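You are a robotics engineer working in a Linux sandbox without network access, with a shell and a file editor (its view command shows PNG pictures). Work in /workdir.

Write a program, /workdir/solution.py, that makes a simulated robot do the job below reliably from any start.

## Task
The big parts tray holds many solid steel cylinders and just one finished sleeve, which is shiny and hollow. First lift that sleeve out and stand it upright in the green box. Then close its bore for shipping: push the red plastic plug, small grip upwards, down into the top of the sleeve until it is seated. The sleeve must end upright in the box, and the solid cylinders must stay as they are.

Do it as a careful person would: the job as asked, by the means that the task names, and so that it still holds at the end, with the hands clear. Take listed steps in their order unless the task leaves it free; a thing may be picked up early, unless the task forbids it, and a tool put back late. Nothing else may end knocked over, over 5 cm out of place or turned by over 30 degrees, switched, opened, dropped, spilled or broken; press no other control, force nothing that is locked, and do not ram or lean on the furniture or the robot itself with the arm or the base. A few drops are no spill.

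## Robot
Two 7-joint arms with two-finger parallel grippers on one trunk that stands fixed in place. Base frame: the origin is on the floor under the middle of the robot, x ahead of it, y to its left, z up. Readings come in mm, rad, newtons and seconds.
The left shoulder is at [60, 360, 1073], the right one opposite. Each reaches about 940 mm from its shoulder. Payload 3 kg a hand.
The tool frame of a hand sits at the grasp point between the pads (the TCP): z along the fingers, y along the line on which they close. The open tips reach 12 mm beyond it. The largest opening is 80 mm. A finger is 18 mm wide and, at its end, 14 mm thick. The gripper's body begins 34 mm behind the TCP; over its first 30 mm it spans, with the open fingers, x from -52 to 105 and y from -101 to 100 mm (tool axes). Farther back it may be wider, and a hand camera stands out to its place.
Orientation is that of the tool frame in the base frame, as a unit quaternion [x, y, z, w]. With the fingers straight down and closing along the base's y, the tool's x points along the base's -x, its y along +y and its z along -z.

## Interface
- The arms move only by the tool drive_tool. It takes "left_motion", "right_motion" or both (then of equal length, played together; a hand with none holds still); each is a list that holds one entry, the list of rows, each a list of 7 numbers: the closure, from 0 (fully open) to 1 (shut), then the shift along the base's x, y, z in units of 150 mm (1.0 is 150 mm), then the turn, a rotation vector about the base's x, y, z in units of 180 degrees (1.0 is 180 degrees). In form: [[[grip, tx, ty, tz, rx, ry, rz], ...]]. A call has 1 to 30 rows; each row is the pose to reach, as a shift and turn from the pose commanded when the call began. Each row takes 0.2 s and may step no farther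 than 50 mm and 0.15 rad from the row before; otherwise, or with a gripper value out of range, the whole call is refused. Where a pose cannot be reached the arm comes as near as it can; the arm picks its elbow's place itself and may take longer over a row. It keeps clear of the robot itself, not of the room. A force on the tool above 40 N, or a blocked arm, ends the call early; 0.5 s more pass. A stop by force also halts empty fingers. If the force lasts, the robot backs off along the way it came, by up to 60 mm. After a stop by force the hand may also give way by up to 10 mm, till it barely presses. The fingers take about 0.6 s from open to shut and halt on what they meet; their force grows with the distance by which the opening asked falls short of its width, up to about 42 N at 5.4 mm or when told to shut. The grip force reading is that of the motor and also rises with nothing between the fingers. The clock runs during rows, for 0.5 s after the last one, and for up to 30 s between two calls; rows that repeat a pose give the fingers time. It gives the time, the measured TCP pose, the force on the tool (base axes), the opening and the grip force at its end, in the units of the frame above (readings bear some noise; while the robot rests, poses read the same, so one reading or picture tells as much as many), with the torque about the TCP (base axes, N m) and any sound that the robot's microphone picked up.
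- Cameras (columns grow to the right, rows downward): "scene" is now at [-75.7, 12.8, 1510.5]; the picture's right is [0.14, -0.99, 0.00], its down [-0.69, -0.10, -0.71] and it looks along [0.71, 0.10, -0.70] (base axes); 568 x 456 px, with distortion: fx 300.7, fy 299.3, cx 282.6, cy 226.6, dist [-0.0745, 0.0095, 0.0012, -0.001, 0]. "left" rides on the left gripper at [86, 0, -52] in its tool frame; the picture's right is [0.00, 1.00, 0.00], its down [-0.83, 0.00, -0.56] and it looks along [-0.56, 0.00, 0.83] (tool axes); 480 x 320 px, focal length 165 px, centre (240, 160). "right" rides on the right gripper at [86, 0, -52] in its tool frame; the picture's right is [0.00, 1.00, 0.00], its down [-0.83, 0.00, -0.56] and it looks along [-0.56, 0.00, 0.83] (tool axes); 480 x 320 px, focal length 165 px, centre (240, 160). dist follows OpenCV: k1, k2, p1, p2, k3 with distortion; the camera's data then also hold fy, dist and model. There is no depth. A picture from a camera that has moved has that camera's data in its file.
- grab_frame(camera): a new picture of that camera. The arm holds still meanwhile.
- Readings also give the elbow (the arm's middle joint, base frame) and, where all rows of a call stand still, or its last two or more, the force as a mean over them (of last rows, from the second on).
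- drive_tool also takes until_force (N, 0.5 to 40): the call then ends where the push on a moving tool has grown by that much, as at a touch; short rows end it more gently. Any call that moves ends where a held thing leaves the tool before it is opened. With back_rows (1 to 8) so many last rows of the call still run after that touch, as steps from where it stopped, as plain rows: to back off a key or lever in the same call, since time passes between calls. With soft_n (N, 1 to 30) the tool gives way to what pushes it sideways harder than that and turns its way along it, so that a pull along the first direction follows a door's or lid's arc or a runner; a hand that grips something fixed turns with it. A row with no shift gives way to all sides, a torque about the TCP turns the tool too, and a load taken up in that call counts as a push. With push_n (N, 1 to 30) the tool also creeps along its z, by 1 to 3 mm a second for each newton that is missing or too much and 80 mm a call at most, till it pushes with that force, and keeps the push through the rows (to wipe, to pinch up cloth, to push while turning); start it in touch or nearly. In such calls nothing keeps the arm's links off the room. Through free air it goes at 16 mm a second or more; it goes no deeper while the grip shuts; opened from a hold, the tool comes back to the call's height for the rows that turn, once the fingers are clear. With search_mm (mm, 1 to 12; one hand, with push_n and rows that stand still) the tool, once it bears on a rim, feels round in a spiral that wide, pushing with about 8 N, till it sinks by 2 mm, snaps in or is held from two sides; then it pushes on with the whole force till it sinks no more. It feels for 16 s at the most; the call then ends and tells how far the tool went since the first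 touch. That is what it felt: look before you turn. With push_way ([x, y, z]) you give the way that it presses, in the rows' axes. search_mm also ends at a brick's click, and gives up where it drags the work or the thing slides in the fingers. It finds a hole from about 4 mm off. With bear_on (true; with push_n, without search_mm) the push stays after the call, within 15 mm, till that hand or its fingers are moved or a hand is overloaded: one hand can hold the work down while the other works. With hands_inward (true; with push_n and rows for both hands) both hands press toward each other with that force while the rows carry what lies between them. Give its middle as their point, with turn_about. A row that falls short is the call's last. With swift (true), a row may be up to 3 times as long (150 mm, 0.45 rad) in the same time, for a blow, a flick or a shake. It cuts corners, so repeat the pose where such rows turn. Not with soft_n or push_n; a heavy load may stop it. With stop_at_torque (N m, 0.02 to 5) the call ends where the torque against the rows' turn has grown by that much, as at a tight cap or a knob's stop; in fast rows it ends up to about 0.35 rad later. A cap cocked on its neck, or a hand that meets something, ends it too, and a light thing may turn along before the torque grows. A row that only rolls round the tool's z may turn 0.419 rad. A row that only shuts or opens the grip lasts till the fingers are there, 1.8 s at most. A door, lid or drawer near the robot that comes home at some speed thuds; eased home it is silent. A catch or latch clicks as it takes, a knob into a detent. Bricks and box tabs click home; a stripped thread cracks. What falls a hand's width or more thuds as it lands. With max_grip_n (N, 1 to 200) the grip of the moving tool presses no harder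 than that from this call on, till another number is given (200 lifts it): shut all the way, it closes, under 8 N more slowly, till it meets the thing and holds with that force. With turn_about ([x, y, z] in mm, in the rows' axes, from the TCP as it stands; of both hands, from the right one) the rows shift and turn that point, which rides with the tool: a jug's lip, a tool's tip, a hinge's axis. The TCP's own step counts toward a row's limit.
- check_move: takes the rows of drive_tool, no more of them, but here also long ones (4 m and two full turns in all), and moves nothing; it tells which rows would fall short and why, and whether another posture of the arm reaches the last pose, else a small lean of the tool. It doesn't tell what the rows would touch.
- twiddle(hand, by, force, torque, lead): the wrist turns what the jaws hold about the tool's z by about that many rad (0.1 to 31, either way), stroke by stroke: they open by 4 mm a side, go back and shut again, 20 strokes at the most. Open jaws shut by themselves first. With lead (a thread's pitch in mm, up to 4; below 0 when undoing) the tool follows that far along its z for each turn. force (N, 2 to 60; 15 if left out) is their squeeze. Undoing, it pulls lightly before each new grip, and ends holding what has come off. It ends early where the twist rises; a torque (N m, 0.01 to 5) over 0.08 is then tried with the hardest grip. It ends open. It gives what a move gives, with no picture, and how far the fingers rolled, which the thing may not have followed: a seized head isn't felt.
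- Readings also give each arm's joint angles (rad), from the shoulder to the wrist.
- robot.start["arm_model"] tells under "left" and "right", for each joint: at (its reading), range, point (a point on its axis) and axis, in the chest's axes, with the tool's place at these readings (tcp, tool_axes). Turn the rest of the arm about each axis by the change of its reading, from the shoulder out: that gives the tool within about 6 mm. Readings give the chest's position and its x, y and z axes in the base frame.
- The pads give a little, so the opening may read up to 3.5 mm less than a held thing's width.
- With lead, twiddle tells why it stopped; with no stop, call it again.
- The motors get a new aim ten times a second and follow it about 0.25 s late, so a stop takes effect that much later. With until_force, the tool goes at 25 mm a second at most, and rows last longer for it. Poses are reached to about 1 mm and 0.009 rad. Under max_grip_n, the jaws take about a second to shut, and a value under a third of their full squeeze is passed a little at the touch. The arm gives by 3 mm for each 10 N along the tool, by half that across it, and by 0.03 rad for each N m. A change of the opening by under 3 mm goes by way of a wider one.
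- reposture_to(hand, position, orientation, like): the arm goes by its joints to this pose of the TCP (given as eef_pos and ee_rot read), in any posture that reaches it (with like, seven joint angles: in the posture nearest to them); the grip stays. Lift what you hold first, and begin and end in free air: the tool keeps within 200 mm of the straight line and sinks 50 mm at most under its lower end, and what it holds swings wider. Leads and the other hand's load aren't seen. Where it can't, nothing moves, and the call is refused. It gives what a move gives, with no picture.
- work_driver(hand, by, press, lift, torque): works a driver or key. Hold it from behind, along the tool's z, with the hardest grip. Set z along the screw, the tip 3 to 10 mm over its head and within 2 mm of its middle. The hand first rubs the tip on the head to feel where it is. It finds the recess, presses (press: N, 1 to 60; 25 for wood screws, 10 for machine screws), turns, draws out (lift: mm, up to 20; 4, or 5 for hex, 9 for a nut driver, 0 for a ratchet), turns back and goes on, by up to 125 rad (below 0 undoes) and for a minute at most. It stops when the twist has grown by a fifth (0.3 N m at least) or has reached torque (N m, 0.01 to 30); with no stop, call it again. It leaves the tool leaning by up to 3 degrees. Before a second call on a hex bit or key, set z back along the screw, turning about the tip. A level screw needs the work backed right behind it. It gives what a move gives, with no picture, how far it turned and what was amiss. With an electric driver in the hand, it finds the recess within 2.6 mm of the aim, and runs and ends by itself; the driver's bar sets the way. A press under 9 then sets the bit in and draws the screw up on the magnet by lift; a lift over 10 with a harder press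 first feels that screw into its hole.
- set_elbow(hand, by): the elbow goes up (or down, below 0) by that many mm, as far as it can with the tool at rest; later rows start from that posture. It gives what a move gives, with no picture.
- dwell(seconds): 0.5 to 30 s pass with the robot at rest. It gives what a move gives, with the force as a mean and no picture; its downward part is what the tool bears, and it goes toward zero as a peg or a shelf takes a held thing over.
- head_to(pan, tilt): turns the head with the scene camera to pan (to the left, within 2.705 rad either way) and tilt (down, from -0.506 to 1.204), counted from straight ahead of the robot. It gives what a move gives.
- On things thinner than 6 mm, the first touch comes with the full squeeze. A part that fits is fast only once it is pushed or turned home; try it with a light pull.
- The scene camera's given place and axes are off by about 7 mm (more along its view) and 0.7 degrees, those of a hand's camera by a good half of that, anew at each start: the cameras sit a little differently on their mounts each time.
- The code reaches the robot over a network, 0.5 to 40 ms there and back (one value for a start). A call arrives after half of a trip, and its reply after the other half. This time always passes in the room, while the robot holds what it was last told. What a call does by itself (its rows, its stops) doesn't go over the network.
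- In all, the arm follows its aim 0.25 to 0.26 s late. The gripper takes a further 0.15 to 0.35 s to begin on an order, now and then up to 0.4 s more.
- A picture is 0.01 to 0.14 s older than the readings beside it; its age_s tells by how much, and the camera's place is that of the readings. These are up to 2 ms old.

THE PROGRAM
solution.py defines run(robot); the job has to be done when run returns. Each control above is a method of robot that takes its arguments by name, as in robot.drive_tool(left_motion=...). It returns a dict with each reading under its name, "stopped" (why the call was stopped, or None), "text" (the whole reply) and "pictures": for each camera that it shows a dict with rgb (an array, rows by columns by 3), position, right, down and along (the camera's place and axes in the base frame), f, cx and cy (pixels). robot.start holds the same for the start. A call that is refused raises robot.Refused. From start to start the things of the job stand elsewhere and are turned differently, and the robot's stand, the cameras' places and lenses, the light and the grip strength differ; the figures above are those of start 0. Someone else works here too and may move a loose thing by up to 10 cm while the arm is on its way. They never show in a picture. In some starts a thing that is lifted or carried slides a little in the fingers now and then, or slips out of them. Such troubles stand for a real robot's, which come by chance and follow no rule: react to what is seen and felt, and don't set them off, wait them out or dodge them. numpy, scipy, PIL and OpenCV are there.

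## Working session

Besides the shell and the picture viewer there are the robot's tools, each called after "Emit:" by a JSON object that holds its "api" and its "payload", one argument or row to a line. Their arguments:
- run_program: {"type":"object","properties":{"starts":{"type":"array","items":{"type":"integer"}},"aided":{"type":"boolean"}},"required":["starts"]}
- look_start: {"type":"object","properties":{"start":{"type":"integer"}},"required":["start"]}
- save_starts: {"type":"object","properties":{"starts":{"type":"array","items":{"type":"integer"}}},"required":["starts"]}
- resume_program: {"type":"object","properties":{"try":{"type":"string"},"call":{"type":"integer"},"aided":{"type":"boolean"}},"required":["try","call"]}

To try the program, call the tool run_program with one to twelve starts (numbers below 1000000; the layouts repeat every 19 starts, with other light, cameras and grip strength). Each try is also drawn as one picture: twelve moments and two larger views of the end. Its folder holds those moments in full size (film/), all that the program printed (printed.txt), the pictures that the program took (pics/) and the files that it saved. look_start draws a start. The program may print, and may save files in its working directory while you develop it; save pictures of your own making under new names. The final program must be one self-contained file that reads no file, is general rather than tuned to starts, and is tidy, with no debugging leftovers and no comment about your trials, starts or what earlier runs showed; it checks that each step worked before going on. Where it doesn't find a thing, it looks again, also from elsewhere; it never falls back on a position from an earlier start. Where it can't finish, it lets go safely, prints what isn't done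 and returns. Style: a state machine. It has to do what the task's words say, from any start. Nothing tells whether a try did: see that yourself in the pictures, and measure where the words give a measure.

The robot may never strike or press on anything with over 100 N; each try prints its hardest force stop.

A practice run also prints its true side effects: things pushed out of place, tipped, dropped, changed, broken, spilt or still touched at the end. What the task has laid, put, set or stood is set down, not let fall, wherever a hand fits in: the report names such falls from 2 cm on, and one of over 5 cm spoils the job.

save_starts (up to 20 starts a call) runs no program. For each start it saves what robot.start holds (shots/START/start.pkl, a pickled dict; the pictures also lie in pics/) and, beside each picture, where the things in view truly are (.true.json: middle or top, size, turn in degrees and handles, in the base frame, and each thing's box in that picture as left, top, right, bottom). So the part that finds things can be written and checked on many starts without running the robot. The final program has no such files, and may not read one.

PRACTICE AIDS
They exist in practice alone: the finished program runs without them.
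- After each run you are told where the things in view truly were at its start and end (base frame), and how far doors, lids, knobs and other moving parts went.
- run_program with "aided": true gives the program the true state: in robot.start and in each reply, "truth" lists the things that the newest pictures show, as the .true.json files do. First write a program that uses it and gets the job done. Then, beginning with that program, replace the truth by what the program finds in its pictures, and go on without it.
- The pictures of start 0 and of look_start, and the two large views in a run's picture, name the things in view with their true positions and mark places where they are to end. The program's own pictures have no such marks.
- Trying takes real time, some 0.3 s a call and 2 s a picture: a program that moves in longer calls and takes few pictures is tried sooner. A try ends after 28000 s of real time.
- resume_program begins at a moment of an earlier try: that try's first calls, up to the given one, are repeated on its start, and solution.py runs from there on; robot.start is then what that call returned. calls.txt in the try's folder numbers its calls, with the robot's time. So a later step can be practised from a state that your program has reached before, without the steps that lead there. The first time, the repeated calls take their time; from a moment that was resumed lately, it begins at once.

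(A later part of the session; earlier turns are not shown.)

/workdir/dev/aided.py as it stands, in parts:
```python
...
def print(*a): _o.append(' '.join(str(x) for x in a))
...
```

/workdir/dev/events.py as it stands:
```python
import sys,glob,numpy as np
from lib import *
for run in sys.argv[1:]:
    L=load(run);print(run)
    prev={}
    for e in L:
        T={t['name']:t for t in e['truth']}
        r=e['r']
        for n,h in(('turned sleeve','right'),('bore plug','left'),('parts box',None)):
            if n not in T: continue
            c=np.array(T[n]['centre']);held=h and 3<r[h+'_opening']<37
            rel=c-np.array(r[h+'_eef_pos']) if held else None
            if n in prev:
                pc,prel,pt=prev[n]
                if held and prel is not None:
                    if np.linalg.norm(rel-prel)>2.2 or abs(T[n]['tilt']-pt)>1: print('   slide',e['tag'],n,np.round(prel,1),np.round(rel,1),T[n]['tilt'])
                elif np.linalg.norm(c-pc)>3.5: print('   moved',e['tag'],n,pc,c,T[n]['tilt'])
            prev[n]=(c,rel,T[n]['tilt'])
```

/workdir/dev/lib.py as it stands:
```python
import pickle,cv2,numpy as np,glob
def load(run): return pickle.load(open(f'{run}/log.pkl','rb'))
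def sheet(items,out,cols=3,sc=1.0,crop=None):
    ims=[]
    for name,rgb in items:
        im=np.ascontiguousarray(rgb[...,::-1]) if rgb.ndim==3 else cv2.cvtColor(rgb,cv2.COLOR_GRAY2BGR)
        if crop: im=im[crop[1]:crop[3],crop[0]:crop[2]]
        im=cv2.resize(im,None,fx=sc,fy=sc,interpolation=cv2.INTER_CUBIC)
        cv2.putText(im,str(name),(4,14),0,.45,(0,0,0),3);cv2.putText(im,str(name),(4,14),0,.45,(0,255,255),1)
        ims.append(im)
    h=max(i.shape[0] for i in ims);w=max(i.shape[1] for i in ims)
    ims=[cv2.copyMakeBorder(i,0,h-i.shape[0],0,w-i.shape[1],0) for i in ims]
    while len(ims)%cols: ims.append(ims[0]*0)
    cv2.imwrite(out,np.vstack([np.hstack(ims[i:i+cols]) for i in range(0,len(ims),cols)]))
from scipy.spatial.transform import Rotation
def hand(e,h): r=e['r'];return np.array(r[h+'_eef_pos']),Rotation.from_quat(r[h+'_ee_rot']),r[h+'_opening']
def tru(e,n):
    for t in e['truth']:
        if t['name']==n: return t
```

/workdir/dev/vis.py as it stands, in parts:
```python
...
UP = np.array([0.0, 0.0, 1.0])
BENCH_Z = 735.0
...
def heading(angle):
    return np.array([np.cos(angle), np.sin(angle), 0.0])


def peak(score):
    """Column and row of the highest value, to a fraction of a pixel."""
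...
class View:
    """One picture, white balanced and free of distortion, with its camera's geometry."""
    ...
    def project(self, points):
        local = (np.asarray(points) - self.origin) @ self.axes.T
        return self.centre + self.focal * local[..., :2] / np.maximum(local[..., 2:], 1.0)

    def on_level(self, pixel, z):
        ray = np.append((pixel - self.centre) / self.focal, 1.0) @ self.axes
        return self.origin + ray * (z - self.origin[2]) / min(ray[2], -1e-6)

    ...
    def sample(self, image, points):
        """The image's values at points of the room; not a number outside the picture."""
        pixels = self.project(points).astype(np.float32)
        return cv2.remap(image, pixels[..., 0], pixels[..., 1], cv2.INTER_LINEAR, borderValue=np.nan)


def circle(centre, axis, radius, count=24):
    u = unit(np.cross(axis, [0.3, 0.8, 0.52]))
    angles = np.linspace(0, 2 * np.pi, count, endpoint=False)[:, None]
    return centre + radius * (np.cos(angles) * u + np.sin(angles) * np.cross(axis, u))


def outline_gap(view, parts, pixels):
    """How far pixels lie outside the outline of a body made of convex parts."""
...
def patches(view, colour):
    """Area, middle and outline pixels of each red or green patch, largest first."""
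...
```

```bash
cd /workdir/dev; cat > s1.py <<'E'
from lib import *
import sys
L=load(sys.argv[1]);it=[]
for e in L:
    for c,p in e['pictures'].items():
        if len(sys.argv)<3 or e['tag'] in sys.argv[2:]: it.append((e['tag']+' '+c,p['rgb']))
sheet(it[:16],'/tmp/a.png',cols=4,sc=1)
E
python s1.py ../runs/005_start21 start survey s_look s_pre s_held b_over b_after p_look p_pre p_held i_look i_pre i_after; python events.py 2>/dev/null | tail -30; cat ../runs/005_start21/out.txt | head -5; nproc
```

```text
  2.9 park       left [ 480.  480. 1030.] err [ 0.  -0.1  1.1] 0.0 F [0.1, 1.1, 0.6] op 80.1 0.0 None {}
   pic scene [('sleeve', [647.0, -375.0, 769.0], 0), ('e plug', [380.0, 322.0, 753.0], 0), ('ts box', [502.0, 143.0, 762.0], 0)]
  4.9 survey     right [ 640. -280.  980.] err [-1.4  2.3  0.7] 0.11 F [-0.2, -0.1, 0.3] op 79.9 0.0 None {}
   pic survey [('sleeve', [647.0, -375.0, 769.0], 0), ('e plug', [380.0, 322.0, 753.0], 0)]
  6.7 look       right [ 687. -375.  878.] err [1.2 1.5 0.7] 0.11 F [0.0, -0.1, -0.1] op 79.9 0.1 None {}
2
```

View /tmp/a.png

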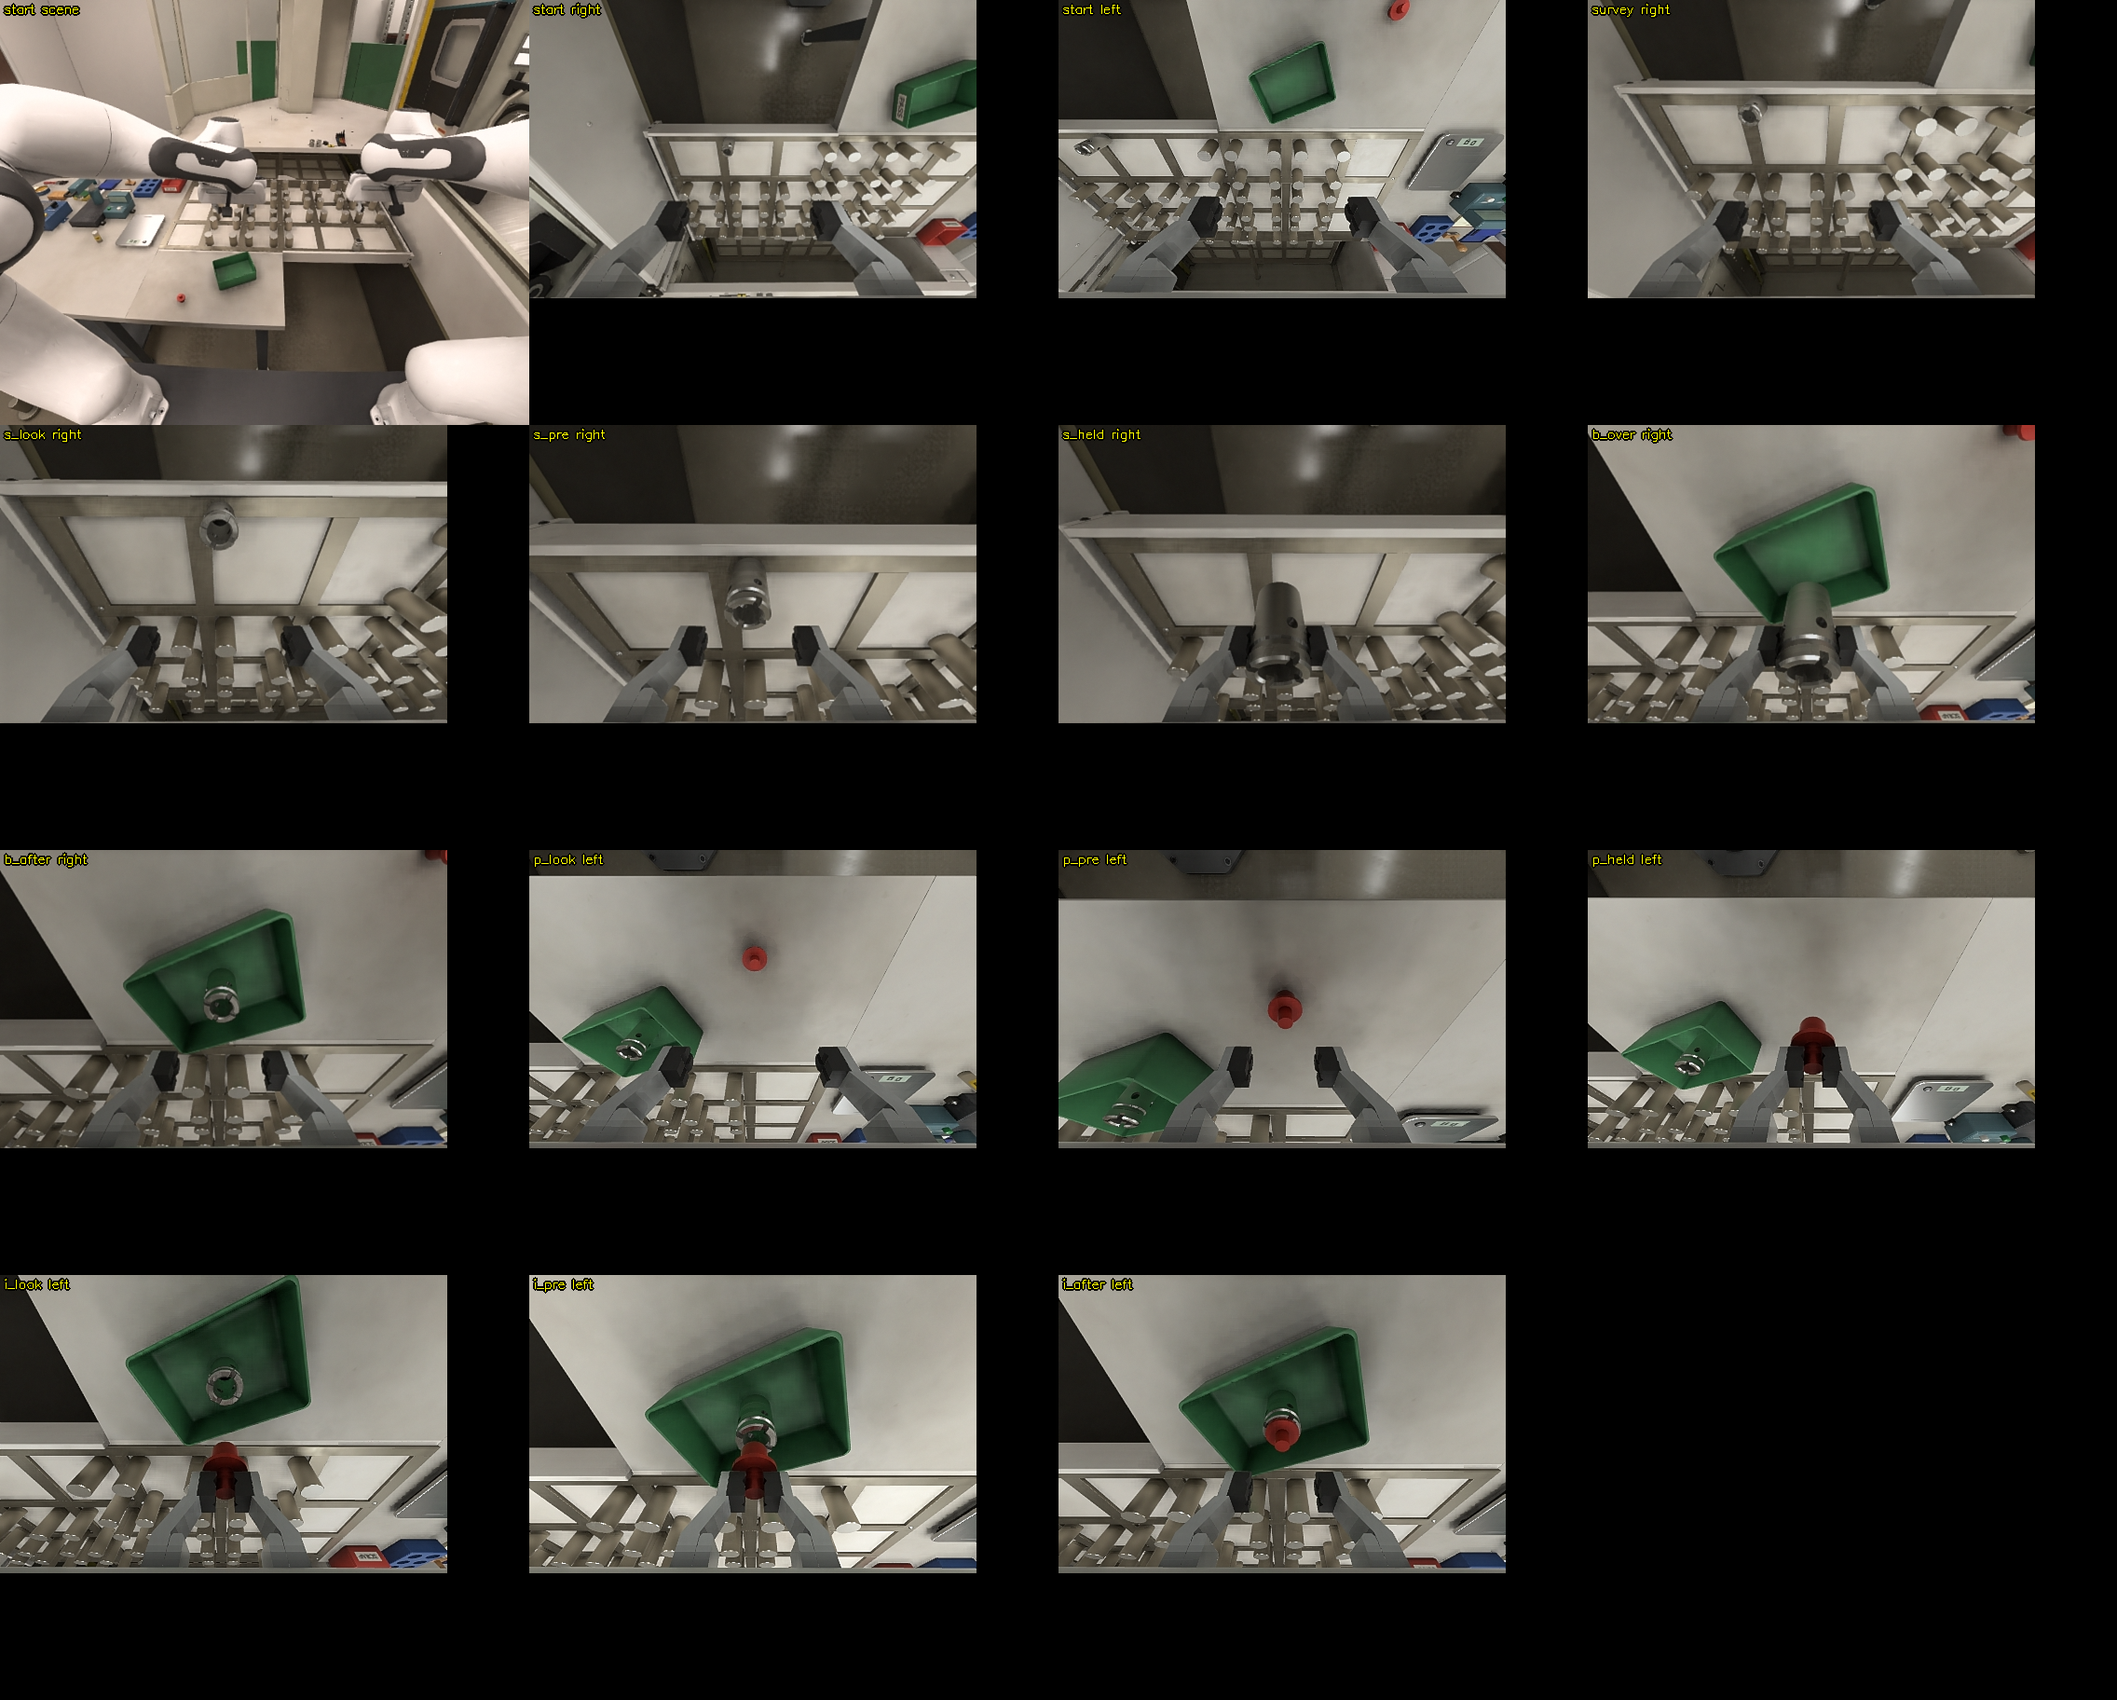

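```bash
cd /workdir/dev; cat > find.py <<'E'
from vis import *
#CUT
BOX_SIZE = np.array([150.0, 110.0, 55.0])
PLUG_PARTS = (((0.0, 8.6), (18.0, 9.5)), ((18.0, 14.7), (21.4, 14.7)), ((20.0, 5.85), (36.0, 5.85)))


def box_corners(x, y, yaw):
    ring = [[sx * (BOX_SIZE[0] / 2 - a), sy * (BOX_SIZE[1] / 2 - b), z] for sx in (-1, 1) for sy in (-1, 1)
            for a, b in ((0, 4), (4, 0)) for z in (0, BOX_SIZE[2])]
    return Rotation.from_rotvec(UP * yaw).apply(ring) + [x, y, BENCH_Z]


def outline_area(view, parts):
    """Pixels that a body made of convex parts covers."""
    hulls = [view.project(part) for part in parts]
    corner = np.vstack(hulls).min(axis=0)
    canvas = np.zeros(np.int32(np.minimum(4 * (np.vstack(hulls).max(axis=0) - corner)[::-1] + 2, 2000)), np.uint8)
    for hull in hulls:
        cv2.fillConvexPoly(canvas, cv2.convexHull(np.int32(4 * (hull - corner))), 1)
    return max(np.count_nonzero(canvas) / 16, 1.0)


def find_box(view):
    """(x, y, yaw) of the green box, or None."""
    for area, middle, outline in patches(view, "green"):
        guess = view.on_level(middle, BENCH_Z + 25)
        if len(outline) < 20 or np.linalg.norm(guess[:2]) > 1100:
            continue
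        scale = view.scale(guess)
        if not 0.25 < area / outline_area(view, [box_corners(*guess[:2], 0.8)]) < 1.6:
            continue

        def misfit(pose):
            gaps = outline_gap(view, [box_corners(pose[0], pose[1], pose[2] / 60)], outline) / scale
            return np.where(gaps > 0, gaps, -2 * np.sqrt(np.log1p(gaps ** 2 / 4)))

        fit = min((least_squares(misfit, [*guess[:2], 60 * yaw], max_nfev=25) for yaw in (0.1, 0.9, 1.7, 2.5)),
                  key=lambda f: f.cost)
        pose = fit.x / [1, 1, 60]
        cover = area / outline_area(view, [box_corners(*pose)])
        DBG.append((cover, np.median(np.abs(fit.fun))))
        if np.median(np.abs(fit.fun)) < 3.5 and cover > 0.5:
            return pose
    return None
DBG=[]
E
cat > t5.py <<'E'
from lib import *
from find import *
import time
M=pickle.load(open('mounts.pkl','rb'));np.set_printoptions(linewidth=200,suppress=True,precision=2)
R={}
for r in sorted(glob.glob('../runs/00[345]*')):
    L=load(r);t=tru(L[0],'parts box') or tru(L[1],'parts box')
    for e in L:
        if e['tag'] in('start','scene','b_over','b_after','i_look','s_look','p_look'):
            for c,p in e['pictures'].items():
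                v=View(p,M.get((r,c)));DBG.clear();t0=time.time();b=find_box(v)
                R.setdefault((e['tag'],c),[]).append([np.nan]*5+[0] if b is None else [*(b[:2]-t['centre'][:2]),(np.degrees(b[2])-t['turn']+90)%180-90,*DBG[-1],time.time()-t0])
print(t)
for k,a in R.items():
    a=np.array(a);print(k,len(a),np.isnan(a[:,0]).sum(),np.nanmean(a,0),np.nanstd(a[:,:3],0),np.nanmax(np.abs(a),0),np.nanmin(a[:,3]))
E
python -c "
from lib import *
L=load('../runs/005_start21');print(tru(L[0],'parts box'),tru(L[0],'bore plug'),tru(L[0],'steel blank'))"; python t5.py 2>&1 | tail -15
```

```text
{'name': 'parts box', 'centre': [502.0, 143.0, 762.0], 'size': [150.0, 110.0, 55.0], 'yaw': -68.0, 'tilt': 0, 'foot_top_z': [735.0, 790.0]} {'name': 'bore plug', 'centre': [380.0, 322.0, 753.0], 'size': [30.0, 30.0, 36.0], 'yaw': 10.0, 'tilt': 0, 'foot_top_z': [735.0, 771.0]} {'name': 'steel blank', 'centre': [666.0, 99.0, 765.0], 'size': [35.0, 35.0, 60.0], 'yaw': 153.0, 'tilt': 0, 'foot_top_z': [735.0, 795.0]}
Traceback (most recent call last):
  File "/workdir/dev/t5.py", line 12, in <module>
    R.setdefault((e['tag'],c),[]).append([np.nan]*5+[0] if b is None else [*(b[:2]-t['centre'][:2]),(np.degrees(b[2])-t['turn']+90)%180-90,*DBG[-1],time.time()-t0])
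                                                                                                                      ~^^^^^^^^
KeyError: 'turn'
```

```bash
cd /workdir/dev; sed -i "s/t\['turn'\]/t['yaw']/" t5.py; python t5.py 2>&1 | tail -15
```

```text
  a=np.array(a);print(k,len(a),np.isnan(a[:,0]).sum(),np.nanmean(a,0),np.nanstd(a[:,:3],0),np.nanmax(np.abs(a),0),np.nanmin(a[:,3]))
numpy/lib/_nanfunctions_impl.py:2015: RuntimeWarning: Degrees of freedom <= 0 for slice.
  var = nanvar(a, axis=axis, dtype=dtype, out=out, ddof=ddof,
/workdir/dev/t5.py:15: RuntimeWarning: All-NaN slice encountered
  a=np.array(a);print(k,len(a),np.isnan(a[:,0]).sum(),np.nanmean(a,0),np.nanstd(a[:,:3],0),np.nanmax(np.abs(a),0),np.nanmin(a[:,3]))
{'name': 'parts box', 'centre': [529.0, 46.0, 762.0], 'size': [150.0, 110.0, 55.0], 'yaw': 106.0, 'tilt': 0, 'foot_top_z': [735.0, 790.0]}
('start', 'scene') 21 0 [ 6.87  3.54 -0.26  0.88  1.55  0.06] [9.32 9.2  1.74] [25.09 18.35  5.05  0.93  2.6   0.08] 0.7971473851030111
('start', 'right') 21 12 [1.85 3.8  0.08 0.81 1.08 0.02] [3.03 3.15 0.57] [ 6.06 10.82  1.06  0.95  1.75  0.06] 0.5154368479749284
('start', 'left') 21 4 [ 0.57 -0.62  0.13  0.85  0.76  0.04] [1.6  1.43 0.45] [3.78 3.35 0.79 0.96 1.95 0.07] 0.5811625078862911
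('scene', 'scene') 21 0 [ 6.69  3.51 -0.43  0.89  1.58  0.06] [9.29 9.11 2.05] [25.34 18.29  5.99  0.93  2.49  0.08] 0.8039962411593056
('s_look', 'right') 29 29 [nan nan nan nan nan  0.] [nan nan nan] [nan nan nan nan nan  0.] nan
('b_over', 'right') 19 0 [ 1.27 -0.17 -0.1   0.89  0.69  0.04] [0.55 0.62 0.5 ] [2.25 1.3  1.28 0.92 1.16 0.07] 0.857762144405361
('b_after', 'right') 19 0 [ 1.29 -0.08 -0.1   0.9   0.67  0.04] [0.53 0.52 0.48] [2.04 1.08 1.08 0.93 1.14 0.06] 0.8741831563439548
('p_look', 'left') 23 9 [ 2.8  -0.58 -0.11  0.73  1.27  0.03] [1.59 2.61 0.9 ] [5.08 5.24 1.59 0.87 2.07 0.06] 0.5060200689599673
('i_look', 'left') 19 1 [ 0.34 -0.16  0.01  0.91  0.41  0.04] [0.56 0.38 0.43] [1.83 0.95 0.84 0.92 0.71 0.05] 0.884700580797893
```

```bash
cd /workdir/dev; cat > t6.py <<'E'
from lib import *
from find import *
M=pickle.load(open('mounts.pkl','rb'));np.set_printoptions(linewidth=200,suppress=True,precision=2)
it=[]
for r in sorted(glob.glob('../runs/00[345]*')):
    L=load(r)
    for e in L:
        if e['tag'] in('i_look',):
            v=View(e['pictures']['left'],M[r,'left']);t=tru(e,'turned sleeve');c=np.array(t['centre'])+[0,0,29]
            a=np.arange(-32,32,.32);X,Y=np.meshgrid(a,a,indexing='ij');P=np.stack([X,Y,0*X],-1)+c
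            O=np.nan_to_num(v.sample(v.rgb,P)).clip(0,255).astype(np.uint8).copy()
            for rr in(11,17):
                for k in range(12): cv2.circle(O,(int(100+rr/.32*np.cos(k*np.pi/6)),int(100+rr/.32*np.sin(k*np.pi/6))),1,(255,0,0),-1)
            it.append((r[-7:]+str(find_box(v) is None),O))
sheet(it,'/tmp/a.png',cols=7)
E
python t6.py
```

```text
(no output)
```

View /tmp/a.png

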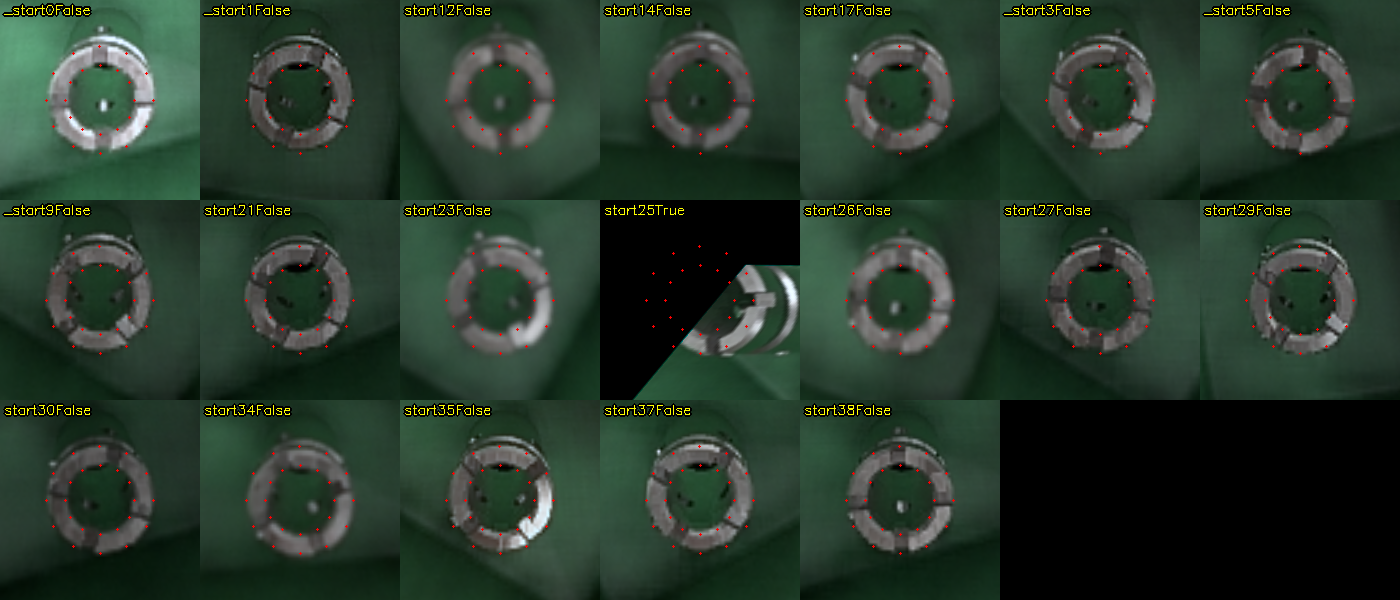

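```bash
cd /workdir/dev; python - <<'E'
s=open('find.py').read()
s=s.replace("DBG=[]\n","")
s+='''

class Plan:
    """A square of the room seen from above, on which pictures are laid out at a chosen height."""

    def __init__(self, centre, half, cell):
        steps = np.arange(-half, half + cell, cell)
        self.cell = cell
        self.xy = np.stack(np.meshgrid(centre[0] + steps, centre[1] + steps), axis=-1)

    def lay(self, view, image, z, blur):
        points = np.dstack([self.xy, np.full(self.xy.shape[:2], z)])
        return cv2.GaussianBlur(view.sample(image, points), (0, 0), blur / self.cell)

    def around(self, image, radius, count=16):
        """For each cell, the values on a circle about it."""
        return np.array([cv2.warpAffine(image, np.column_stack([np.eye(2), radius / self.cell * heading(angle)[:2]]),
                                        image.shape[::-1], flags=cv2.INTER_LINEAR | cv2.WARP_INVERSE_MAP,
                                        borderValue=np.nan)
                         for angle in np.arange(count) * 2 * np.pi / count])

    def best(self, score):
        score = np.nan_to_num(score, nan=-9.0)
        return score.max(), self.xy[0, 0] + self.cell * peak(score)


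def weaker_half(sectors):
    """Mean of the weaker half of the sectors, so that only whole circles score."""
    pairs = np.sort((sectors + np.roll(sectors, 1, axis=0)) / 2, axis=0)
    return pairs[:len(pairs) // 2].mean(axis=0) + 0 * pairs[-1]


def find_rim_in_box(view, box):
    """Middle of the sleeve's top, a grey ring against the green, or None."""
    z = BOX_FLOOR_Z + SLEEVE_HEIGHT
    red = np.log(view.rgb[..., 0] + 10)
    plan = Plan(box, 90, 1.5)
    image = plan.lay(view, red, z, 1.2)
    rim = plan.around(image, 14)
    score = weaker_half(np.minimum(rim - plan.around(image, 7.5), rim - plan.around(image, 21)))
    quality, middle = plan.best(np.where(in_box(plan.xy, box, -15), score, np.nan))
    DBG.append(quality)
    if quality < 0.1:
        return None
    plan = Plan(middle, 24, 0.5)
    image = plan.lay(view, red, z, 0.6)
    edges = sum(sign * plan.around(image, radius, 32) for radius, sign in ((9.8, -1), (12.2, 1), (15.8, 1), (18.2, -1)))
    return np.append(plan.best(np.tanh(edges).mean(axis=0))[1], z)


def in_box(xy, box, margin):
    local = (xy - box[:2]) @ Rotation.from_rotvec(UP * box[2]).as_matrix()[:2, :2]
    return np.all(np.abs(local) < BOX_SIZE[:2] / 2 + margin, axis=-1)


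def plug_parts(foot, axis):
    rim = circle(0, axis, 1.0)
    return [np.vstack([foot + height * axis + radius * rim for height, radius in part]) for part in PLUG_PARTS]


def tilted(yaw, tilt):
    return np.sin(tilt) * heading(yaw) + np.cos(tilt) * UP


def resting_plug(x, y, yaw, tilt, floor):
    """Foot and axis of the plug at rest on a floor, with its flange over (x, y)."""
    axis = tilted(yaw, tilt)
    lowest = min(height * axis[2] - radius * np.sin(tilt) for part in PLUG_PARTS for height, radius in part)
    return np.array([x - FLANGE * axis[0], y - FLANGE * axis[1], floor - lowest]), axis


def find_plugs(view, floor=BENCH_Z):
    """Misfit, foot and axis for each red patch that has the plug's size and outline."""
    found = []
    for area, middle, outline in patches(view, "red"):
        guess = view.on_level(middle, floor + 18)
        if len(outline) < 8 or np.linalg.norm(guess[:2]) > 1200:
            continue
        if not 0.4 < area / outline_area(view, plug_parts(guess - 18 * UP, UP)) < 2.0:
            continue
        outline, fits = outline[::1 + len(outline) // 60], []
        for tilt, yaws in ((0.0, [0.0]), (1.25, np.arange(6) * 1.05), (2.13, np.arange(6) * 1.05)):
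            for yaw in yaws:
                def pose(p):
                    return resting_plug(p[0], p[1], p[2] / 15, tilt, floor)

                fit = least_squares(lambda p: outline_gap(view, plug_parts(*pose(p)), outline), [*guess[:2], 15 * yaw],
                                    loss="soft_l1", max_nfev=12, ftol=1e-2)
                fits.append((np.abs(fit.fun).mean() + 0.1 * (tilt > 0), *pose(fit.x)))
        DBG.append([f[0] for f in(fits[0],min(fits[1:7],key=lambda f:f[0]),min(fits[7:],key=lambda f:f[0]))]+[view.scale(guess)])
        misfit, foot, axis = min(fits, key=lambda f: f[0])
        if misfit < 0.5 + 1.0 * view.scale(guess):
            found.append((misfit, foot, axis))
    return sorted(found, key=lambda f: f[0])
DBG=[]
'''
s=s.replace("PLUG_PARTS =","BOX_FLOOR_Z = BENCH_Z + 4\nSLEEVE_HEIGHT = 58.0\nFLANGE = 19.7\nPLUG_PARTS =")
open('find.py','w').write(s)
E
cat > t7.py <<'E'
from lib import *
from find import *
import time
M=pickle.load(open('mounts.pkl','rb'));np.set_printoptions(linewidth=200,suppress=True,precision=2)
R={};Q={}
for r in sorted(glob.glob('../runs/00[345]*')):
    L=load(r)
    for e in L:
        for c,p in e['pictures'].items():
            v=None
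            if e['tag'] in('i_look','b_after','i_pre'):
                v=View(p,M.get((r,c)));b=find_box(v)
                if b is not None:
                    t0=time.time();s=find_rim_in_box(v,b)
                    R.setdefault((e['tag'],c),[]).append([np.nan]*4 if s is None else [*(s[:2]-tru(e,'turned sleeve')['centre'][:2]),DBG[-1],time.time()-t0])
            if e['tag'] in('scene','p_look','p_pre','lost'):
                v=View(p,M.get((r,c)));DBG.clear();t0=time.time();F=find_plugs(v);t=tru(e,'bore plug')
                if t is None: continue
                d=[np.linalg.norm((f[1]+18*f[2]-t['centre'])[:2]) for f in F]
                if len(F)!=1 or d[0]>25 or abs(np.degrees(np.arccos(F[0][2][2]))-t['tilt'])>10 or t['tilt']>5: print(r[-7:],e['tag'],t['centre'],t['tilt'],[(round(f[0],2),f[1].round(),f[2].round(1)) for f in F],np.array(DBG).round(2).tolist())
                if F and min(d)<30:
                    f=F[np.argmin(d)];R.setdefault((e['tag'],c),[]).append([*(f[1]+18*f[2]-t['centre'])[:2],f[0],time.time()-t0])
for k,a in R.items():
    a=np.array(a);print(k,len(a),np.isnan(a[:,0]).sum(),np.nanmean(a,0),np.nanstd(a[:,:3],0),np.nanmax(np.abs(a),0),np.nanmin(a[:,2]))
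E
python t7.py
```

```text
_start1 scene [508.0, 93.0, 753.0] 0 [(np.float64(0.26), array([496.,  88., 759.]), array([ 0.8,  0. , -0.5]))] [[0.26, 0.33, 0.26, 0.28]]
start11 scene [461.0, 57.0, 753.0] 0 [(np.float64(0.21), array([464.,  71., 759.]), array([ 0.8,  0.1, -0.5]))] [[0.24, 0.34, 0.21, 0.28]]
start12 scene [435.0, 140.0, 753.0] 0 [(np.float64(0.22), array([422., 135., 759.]), array([ 0.8,  0.2, -0.5]))] [[0.24, 0.36, 0.22, 0.28]]
start14 scene [416.0, 134.0, 753.0] 0 [(np.float64(0.31), array([397., 143., 759.]), array([ 0.8,  0.4, -0.5]))] [[0.32, 0.44, 0.31, 0.36]]
start14 p_look [484.0, 149.0, 753.0] 0 [(np.float64(0.17), array([483., 150., 735.]), array([0., 0., 1.])), (np.float64(0.8), array([1112.,  513.,  743.]), array([ 0.3, -0.9,  0.3]))] [[0.17, 1.47, 1.07, 0.86], [1.26, 0.8, 1.04, 0.31]]
start17 scene [518.0, 377.0, 753.0] 0 [(np.float64(0.37), array([511., 379., 759.]), array([ 0.6,  0.6, -0.5]))] [[0.41, 0.38, 0.37, 0.27]]
_start3 scene [581.0, 289.0, 753.0] 0 [(np.float64(0.31), array([626., 294., 743.]), array([-0.9, -0.3,  0.3]))] [[0.39, 0.31, 0.33, 0.32]]
_start5 scene [596.0, 337.0, 753.0] 0 [(np.float64(0.33), array([592., 322., 759.]), array([ 0.6,  0.6, -0.5]))] [[0.39, 0.34, 0.33, 0.25]]
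_start9 scene [421.0, 215.0, 753.0] 0 [(np.float64(0.24), array([418., 220., 759.]), array([ 0.8,  0.2, -0.5]))] [[0.27, 0.34, 0.24, 0.3]]
start23 scene [400.0, 226.0, 753.0] 0 [(np.float64(0.27), array([385., 210., 759.]), array([ 0.8,  0.4, -0.5]))] [[0.3, 0.37, 0.27, 0.36]]
start25 lost [665.0, 324.0, 749.0] 72 [(np.float64(0.43), array([669., 320., 743.]), array([0.5, 0.8, 0.3]))] [[0.69, 0.43, 0.54, 0.28]]
start26 scene [534.0, 273.0, 753.0] 0 [(np.float64(0.25), array([533., 263., 759.]), array([ 0.7,  0.5, -0.5]))] [[0.31, 0.26, 0.25, 0.26]]
start27 scene [636.0, 245.0, 753.0] 0 [(np.float64(0.28), array([653., 270., 743.]), array([-0.9, -0.3,  0.3]))] [[0.29, 0.28, 0.31, 0.26]]
start29 scene [538.0, 246.0, 753.0] 0 [(np.float64(0.39), array([535., 247., 759.]), array([ 0.7,  0.5, -0.5]))] [[0.43, 0.41, 0.39, 0.29]]
start30 scene [461.0, 57.0, 753.0] 0 [(np.float64(0.35), array([446.,  51., 759.]), array([ 0.8,  0.1, -0.5]))] [[0.36, 0.47, 0.35, 0.34]]
start32 scene [526.0, 267.0, 753.0] 0 [(np.float64(0.4), array([509., 249., 759.]), array([ 0.7,  0.5, -0.5]))] [[0.41, 0.41, 0.4, 0.29]]
start34 scene [493.0, 267.0, 753.0] 0 [(np.float64(0.29), array([477., 263., 759.]), array([ 0.8,  0.3, -0.5]))] [[0.34, 0.33, 0.29, 0.33]]
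start34 p_pre [547.0, 218.0, 753.0] 0 [] []
start35 scene [478.0, 421.0, 753.0] 0 [(np.float64(0.26), array([481., 404., 759.]), array([ 0.6,  0.6, -0.5]))] [[0.3, 0.29, 0.26, 0.32]]
('scene', 'scene') 21 0 [4.89 3.01 0.3  0.16] [9.75 8.68 0.06] [29.53 19.95  0.41  0.23] 0.18941877470355545
('b_after', 'right') 19 0 [-1.17  0.17  0.47  0.02] [0.46 0.45 0.14] [1.87 1.12 0.88 0.02] 0.3298465311527252
('p_look', 'left') 23 0 [ 0.06 -0.15  0.16  0.14] [0.69 0.44 0.03] [1.46 0.83 0.23 0.25] 0.11315601227897457
('p_pre', 'left') 22 0 [ 0.45 -0.09  0.34  0.12] [0.69 0.35 0.18] [1.97 0.77 0.93 0.18] 0.1297086510690864
('i_look', 'left') 18 0 [-0.97  0.17  0.58  0.02] [0.62 0.36 0.06] [1.76 0.96 0.66 0.03] 0.45918008685112
('i_pre', 'left') 18 10 [-1.26  0.26  0.14  0.02] [0.51 0.18 0.03] [2.14 0.6  0.19 0.02] 0.10160611569881439
('lost', 'scene') 1 0 [13.05 11.13  0.43  0.14] [0. 0. 0.] [13.05 11.13  0.43  0.14] 0.4250814407380269
```

```bash
cd /workdir/dev; python - <<'E'
s=open('find.py').read()
s=s.replace("DBG=[]\n","")
s=s.replace('''    edges = sum(sign * plan.around(image, radius, 32) for radius, sign in ((9.8, -1), (12.2, 1), (15.8, 1), (18.2, -1)))
    return np.append(plan.best(np.tanh(edges).mean(axis=0))[1], z)
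''','''    away = np.append(middle, z) - view.origin
    far_side = np.array([heading(k * np.pi / 16) @ away > 0 for k in range(32)])[:, None, None]
    edges = np.where(far_side, plan.around(image, 15.6, 32) - plan.around(image, 18.0, 32),
                     plan.around(image, 12.4, 32) - plan.around(image, 10.0, 32))
    return np.append(plan.best(np.tanh(2 * edges).mean(axis=0))[1], z)
''')
s+='''

def find_held_plug(view, hand_pos, hand_rot, foot, axis):
    """Foot and axis of the plug between the fingers, given and returned in the tool's frame; or None."""
    def pose(p):
        turned = Rotation.from_rotvec([0, p[3] / 30, 0])
        return turned.apply(foot) + p[:3], turned.apply(axis)

    def parts(p):
        return [hand_pos + hand_rot.apply(part) for part in plug_parts(*pose(p))]

    expected = view.project(hand_pos + hand_rot.apply(foot + 15 * axis))
    near = [patch for patch in patches(view, "red") if np.linalg.norm(patch[1] - expected) < 35]
    if not near or near[0][0] < 0.3 * outline_area(view, parts(np.zeros(4))):
        return None
    outline = near[0][2]
    outline = outline[outline[:, 1] < view.project(hand_pos + hand_rot.apply([9, 0, 10]))[1]]
    if len(outline) < 20:
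        return None
    fit = least_squares(lambda p: np.append(outline_gap(view, parts(p), outline), PRIOR * p), np.zeros(4), loss="soft_l1")
    DBG.append(np.abs(fit.fun).mean())
    return pose(fit.x)
PRIOR=np.array([.5,.3,.3,.7])
DBG=[]
'''
open('find.py','w').write(s)
E
cat > t8.py <<'E'
from lib import *
from find import *
import time
M=pickle.load(open('mounts.pkl','rb'));np.set_printoptions(linewidth=200,suppress=True,precision=2)
R={};it=[]
for r in sorted(glob.glob('../runs/00[345]*')):
    L=load(r)
    for e in L:
        for c,p in e['pictures'].items():
            if e['tag'] in('i_look','b_after'):
                v=View(p,M.get((r,c)));b=find_box(v)
                if b is not None:
                    t0=time.time();s=find_rim_in_box(v,b)
                    R.setdefault((e['tag'],'rim'),[]).append([*(s[:2]-tru(e,'turned sleeve')['centre'][:2]),DBG[-1],time.time()-t0])
            if e['tag'] in('p_held0','p_held','i_look','i_pre'):
                v=View(p,M.get((r,c)));t=tru(e,'bore plug');hp,hr,op=hand(e,'left')
                if op<5: continue
                if e['tag']=='p_held0': f0=hr.inv().apply(np.array(t['centre'])-[0,0,18]-hp);a0=hr.inv().apply(UP)
                for d in (0,3):
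                  o=find_held_plug(v,hp,hr,f0+[0,0,-d],a0)
                  if o is None: print(r,e['tag'],None);continue
                  f=hp+hr.apply(o[0]);a=hr.apply(o[1])
                  R.setdefault((e['tag'],d),[]).append([*(f+18*a-t['centre']),*(f+18*UP-t['centre'])[:1],np.degrees(a[0]),DBG[-1]])
                if e['tag']=='i_look':
                    im=cv2.resize(p['rgb'],None,fx=3,fy=3,interpolation=cv2.INTER_CUBIC)
                    for part in plug_parts(f,a):
                        for q in v.project(part): cv2.circle(im,np.int32(q*3+1),1,(0,255,0),-1)
                    it.append((r[-7:],im[500:760,620:820]))
for k,a in R.items():
    a=np.array(a);print(k,len(a),np.nanmean(a,0),np.nanstd(a,0),np.nanmax(np.abs(a),0))
sheet(it[:14],'/tmp/a.png',cols=7)
E
python t8.py
```

```text
('b_after', 'rim') 19 [-0.7   0.2   0.47  0.02] [0.57 0.43 0.14 0.  ] [1.62 1.02 0.88 0.02]
('p_held0', 0) 19 [-1.15 -0.05  1.95 -0.6  -1.73  0.37] [0.9  0.43 1.96 1.73 6.17 0.33] [ 3.03  0.95  9.38  5.83 27.84  1.76]
('p_held0', 3) 19 [-1.5  -0.05  2.35 -0.94 -1.77  0.36] [0.86 0.43 1.85 1.82 6.16 0.33] [ 3.26  0.96  9.27  5.94 27.84  1.74]
('p_held', 0) 19 [-0.9  -0.05  1.4  -0.85 -0.17  0.48] [2.1  0.27 2.36 1.95 0.77 0.22] [4.88 0.61 6.22 4.64 1.91 1.04]
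('p_held', 3) 19 [-1.37 -0.05  1.94 -1.32 -0.15  0.48] [2.14 0.26 2.38 2.02 0.89 0.23] [5.07 0.61 6.4  4.8  2.19 1.05]
('i_look', 'rim') 18 [-0.66  0.19  0.58  0.02] [0.66 0.34 0.06 0.  ] [1.49 0.96 0.66 0.02]
('i_look', 0) 18 [-1.18 -0.01  1.68 -1.18 -0.02  0.45] [1.86 0.28 1.89 1.68 1.07 0.13] [4.07 0.63 4.68 3.79 2.69 0.82]
('i_look', 3) 18 [-1.64 -0.01  2.2  -1.63 -0.04  0.44] [1.93 0.28 2.01 1.73 1.06 0.13] [4.64 0.59 4.9  4.52 2.69 0.83]
('i_pre', 0) 18 [-1.11 -0.01  1.02 -0.98 -0.43  0.47] [1.39 0.32 1.63 1.35 0.41 0.16] [5.27 0.59 6.03 4.95 1.16 1.07]
('i_pre', 3) 18 [-1.57 -0.01  1.55 -1.43 -0.46  0.47] [1.47 0.33 1.73 1.43 0.4  0.16] [5.48 0.6  6.24 5.13 1.13 1.08]
```

View /tmp/a.png

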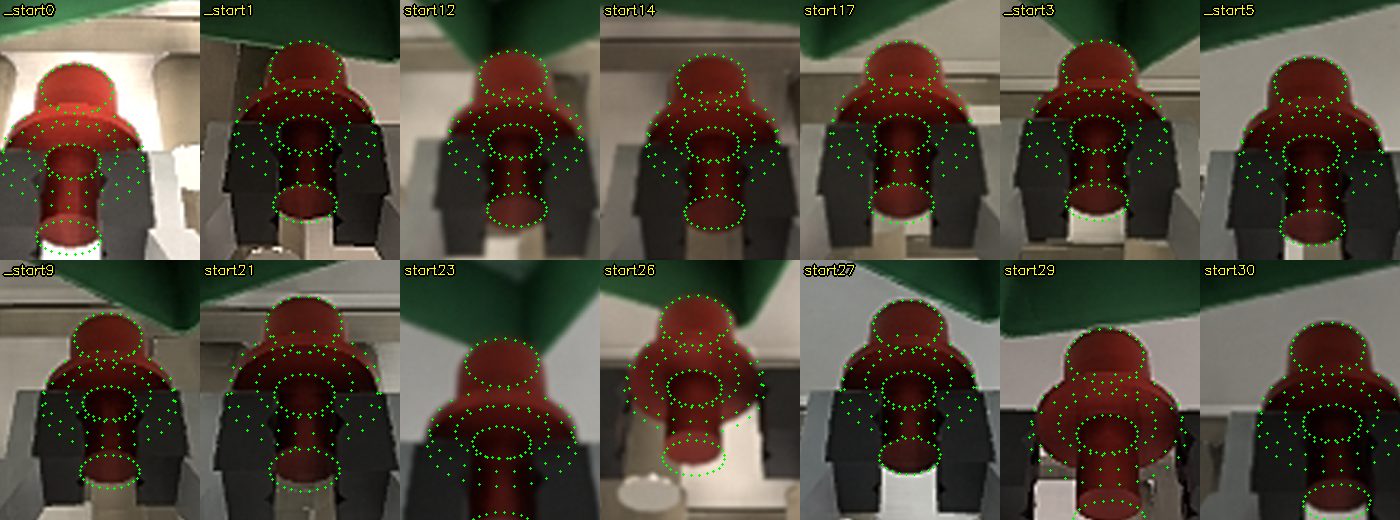

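```bash
cd /workdir/dev; python - <<'E'
s=open('find.py').read()
i=s.index("def find_held_plug")
s=s[:i]+'''def find_held_plug(view, hand_pos, hand_rot, foot, axis):
    """Where the plug's foot is in the tool's frame, now that it may have slid from `foot`; or None."""
    def parts(shift):
        return [hand_pos + hand_rot.apply(part) for part in plug_parts(foot + [0, shift[0], 0] - shift[1] * axis, axis)]

    expected = view.project(hand_pos + hand_rot.apply(foot + 15 * axis))
    near = [patch for patch in patches(view, "red") if np.linalg.norm(patch[1] - expected) < 35]
    if not near or near[0][0] < 0.3 * outline_area(view, parts([0, 0])):
        return None
    outline = near[0][2]
    outline = outline[outline[:, 1] < view.project(hand_pos + hand_rot.apply([9, 0, 14]))[1]]
    if len(outline) < 15:
        return None
    fit = least_squares(lambda shift: outline_gap(view, parts(shift), outline), np.zeros(2), loss="soft_l1")
    DBG.append(np.abs(fit.fun).mean())
    return foot + [0, fit.x[0], 0] - fit.x[1] * axis


def hide_fingers(view, hand_pos, hand_rot, opening):
    """Log brightness of a hand camera's picture, blank where the hand itself shows."""
    mask = np.zeros(view.grey.shape, np.uint8)
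    for side in (-1, 1):
        finger = [[x, side * (opening / 2 + y), z] for x in (-11, 11)
                  for y, z in ((-1, 12), (15, 12), (-1, -8), (8, -36), (36, -36))]
        cv2.fillConvexPoly(mask, cv2.convexHull(np.int32(view.project(hand_pos + hand_rot.apply(finger)))), 1)
    mask[-28:] = 1
    return np.where(mask, np.nan, np.log(view.grey + 10)).astype(np.float32)


def tops(view, plan):
    """Two scores for each cell: a bright ring about a dark bore, and a solid bright disc."""
    image = plan.lay(view, view.shade, TOPS_Z, 1.3)
    bore, inner, rim, edge, outer = (plan.around(image, radius) for radius in (4, 7.5, 13.5, 15.5, 21))
    ring = weaker_half((rim + edge) / 2 - inner)
    face = np.concatenate([bore, inner, rim])
    disc = np.tanh(4 * (edge - outer)).mean(axis=0) - K * face.std(axis=0)
    return ring, disc
K=5
TOPS_Z=795.
DBG=[]
'''
open('find.py','w').write(s)
E
cat > t9.py <<'E'
from lib import *
from find import *
import time
M=pickle.load(open('mounts.pkl','rb'));np.set_printoptions(linewidth=200,suppress=True,precision=2)
it=[]
for r in sorted(glob.glob('../runs/00[345]*'))[::4]:
    L=load(r)
    for tag in('survey','s_look'):
        e=[e for e in L if e['tag']==tag][0]
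        v=View(e['pictures']['right'],M[r,'right']);v.shade=hide_fingers(v,*hand(e,'right'))
        pl=Plan((780,-250),250,2.);ring,disc=tops(v,pl)
        O=np.nan_to_num(pl.lay(v,v.rgb,795,.3)).clip(0,255).astype(np.uint8)
        D=np.dstack([np.nan_to_num(ring)*500,np.nan_to_num(disc)*400,0*O[...,0]]).clip(0,255).astype(np.uint8)
        for t in e['truth']:
            if t['name'] in('steel blank','turned sleeve'): cv2.circle(D,np.int32((np.array(t['centre'][:2])-pl.xy[0,0])/2),9,(90,90,255),1)
        it+=[(r[-7:],O),('',D)]
sheet(it,'/tmp/a.png',cols=8,sc=1)
E
python t9.py
```

```text
(no output)
```

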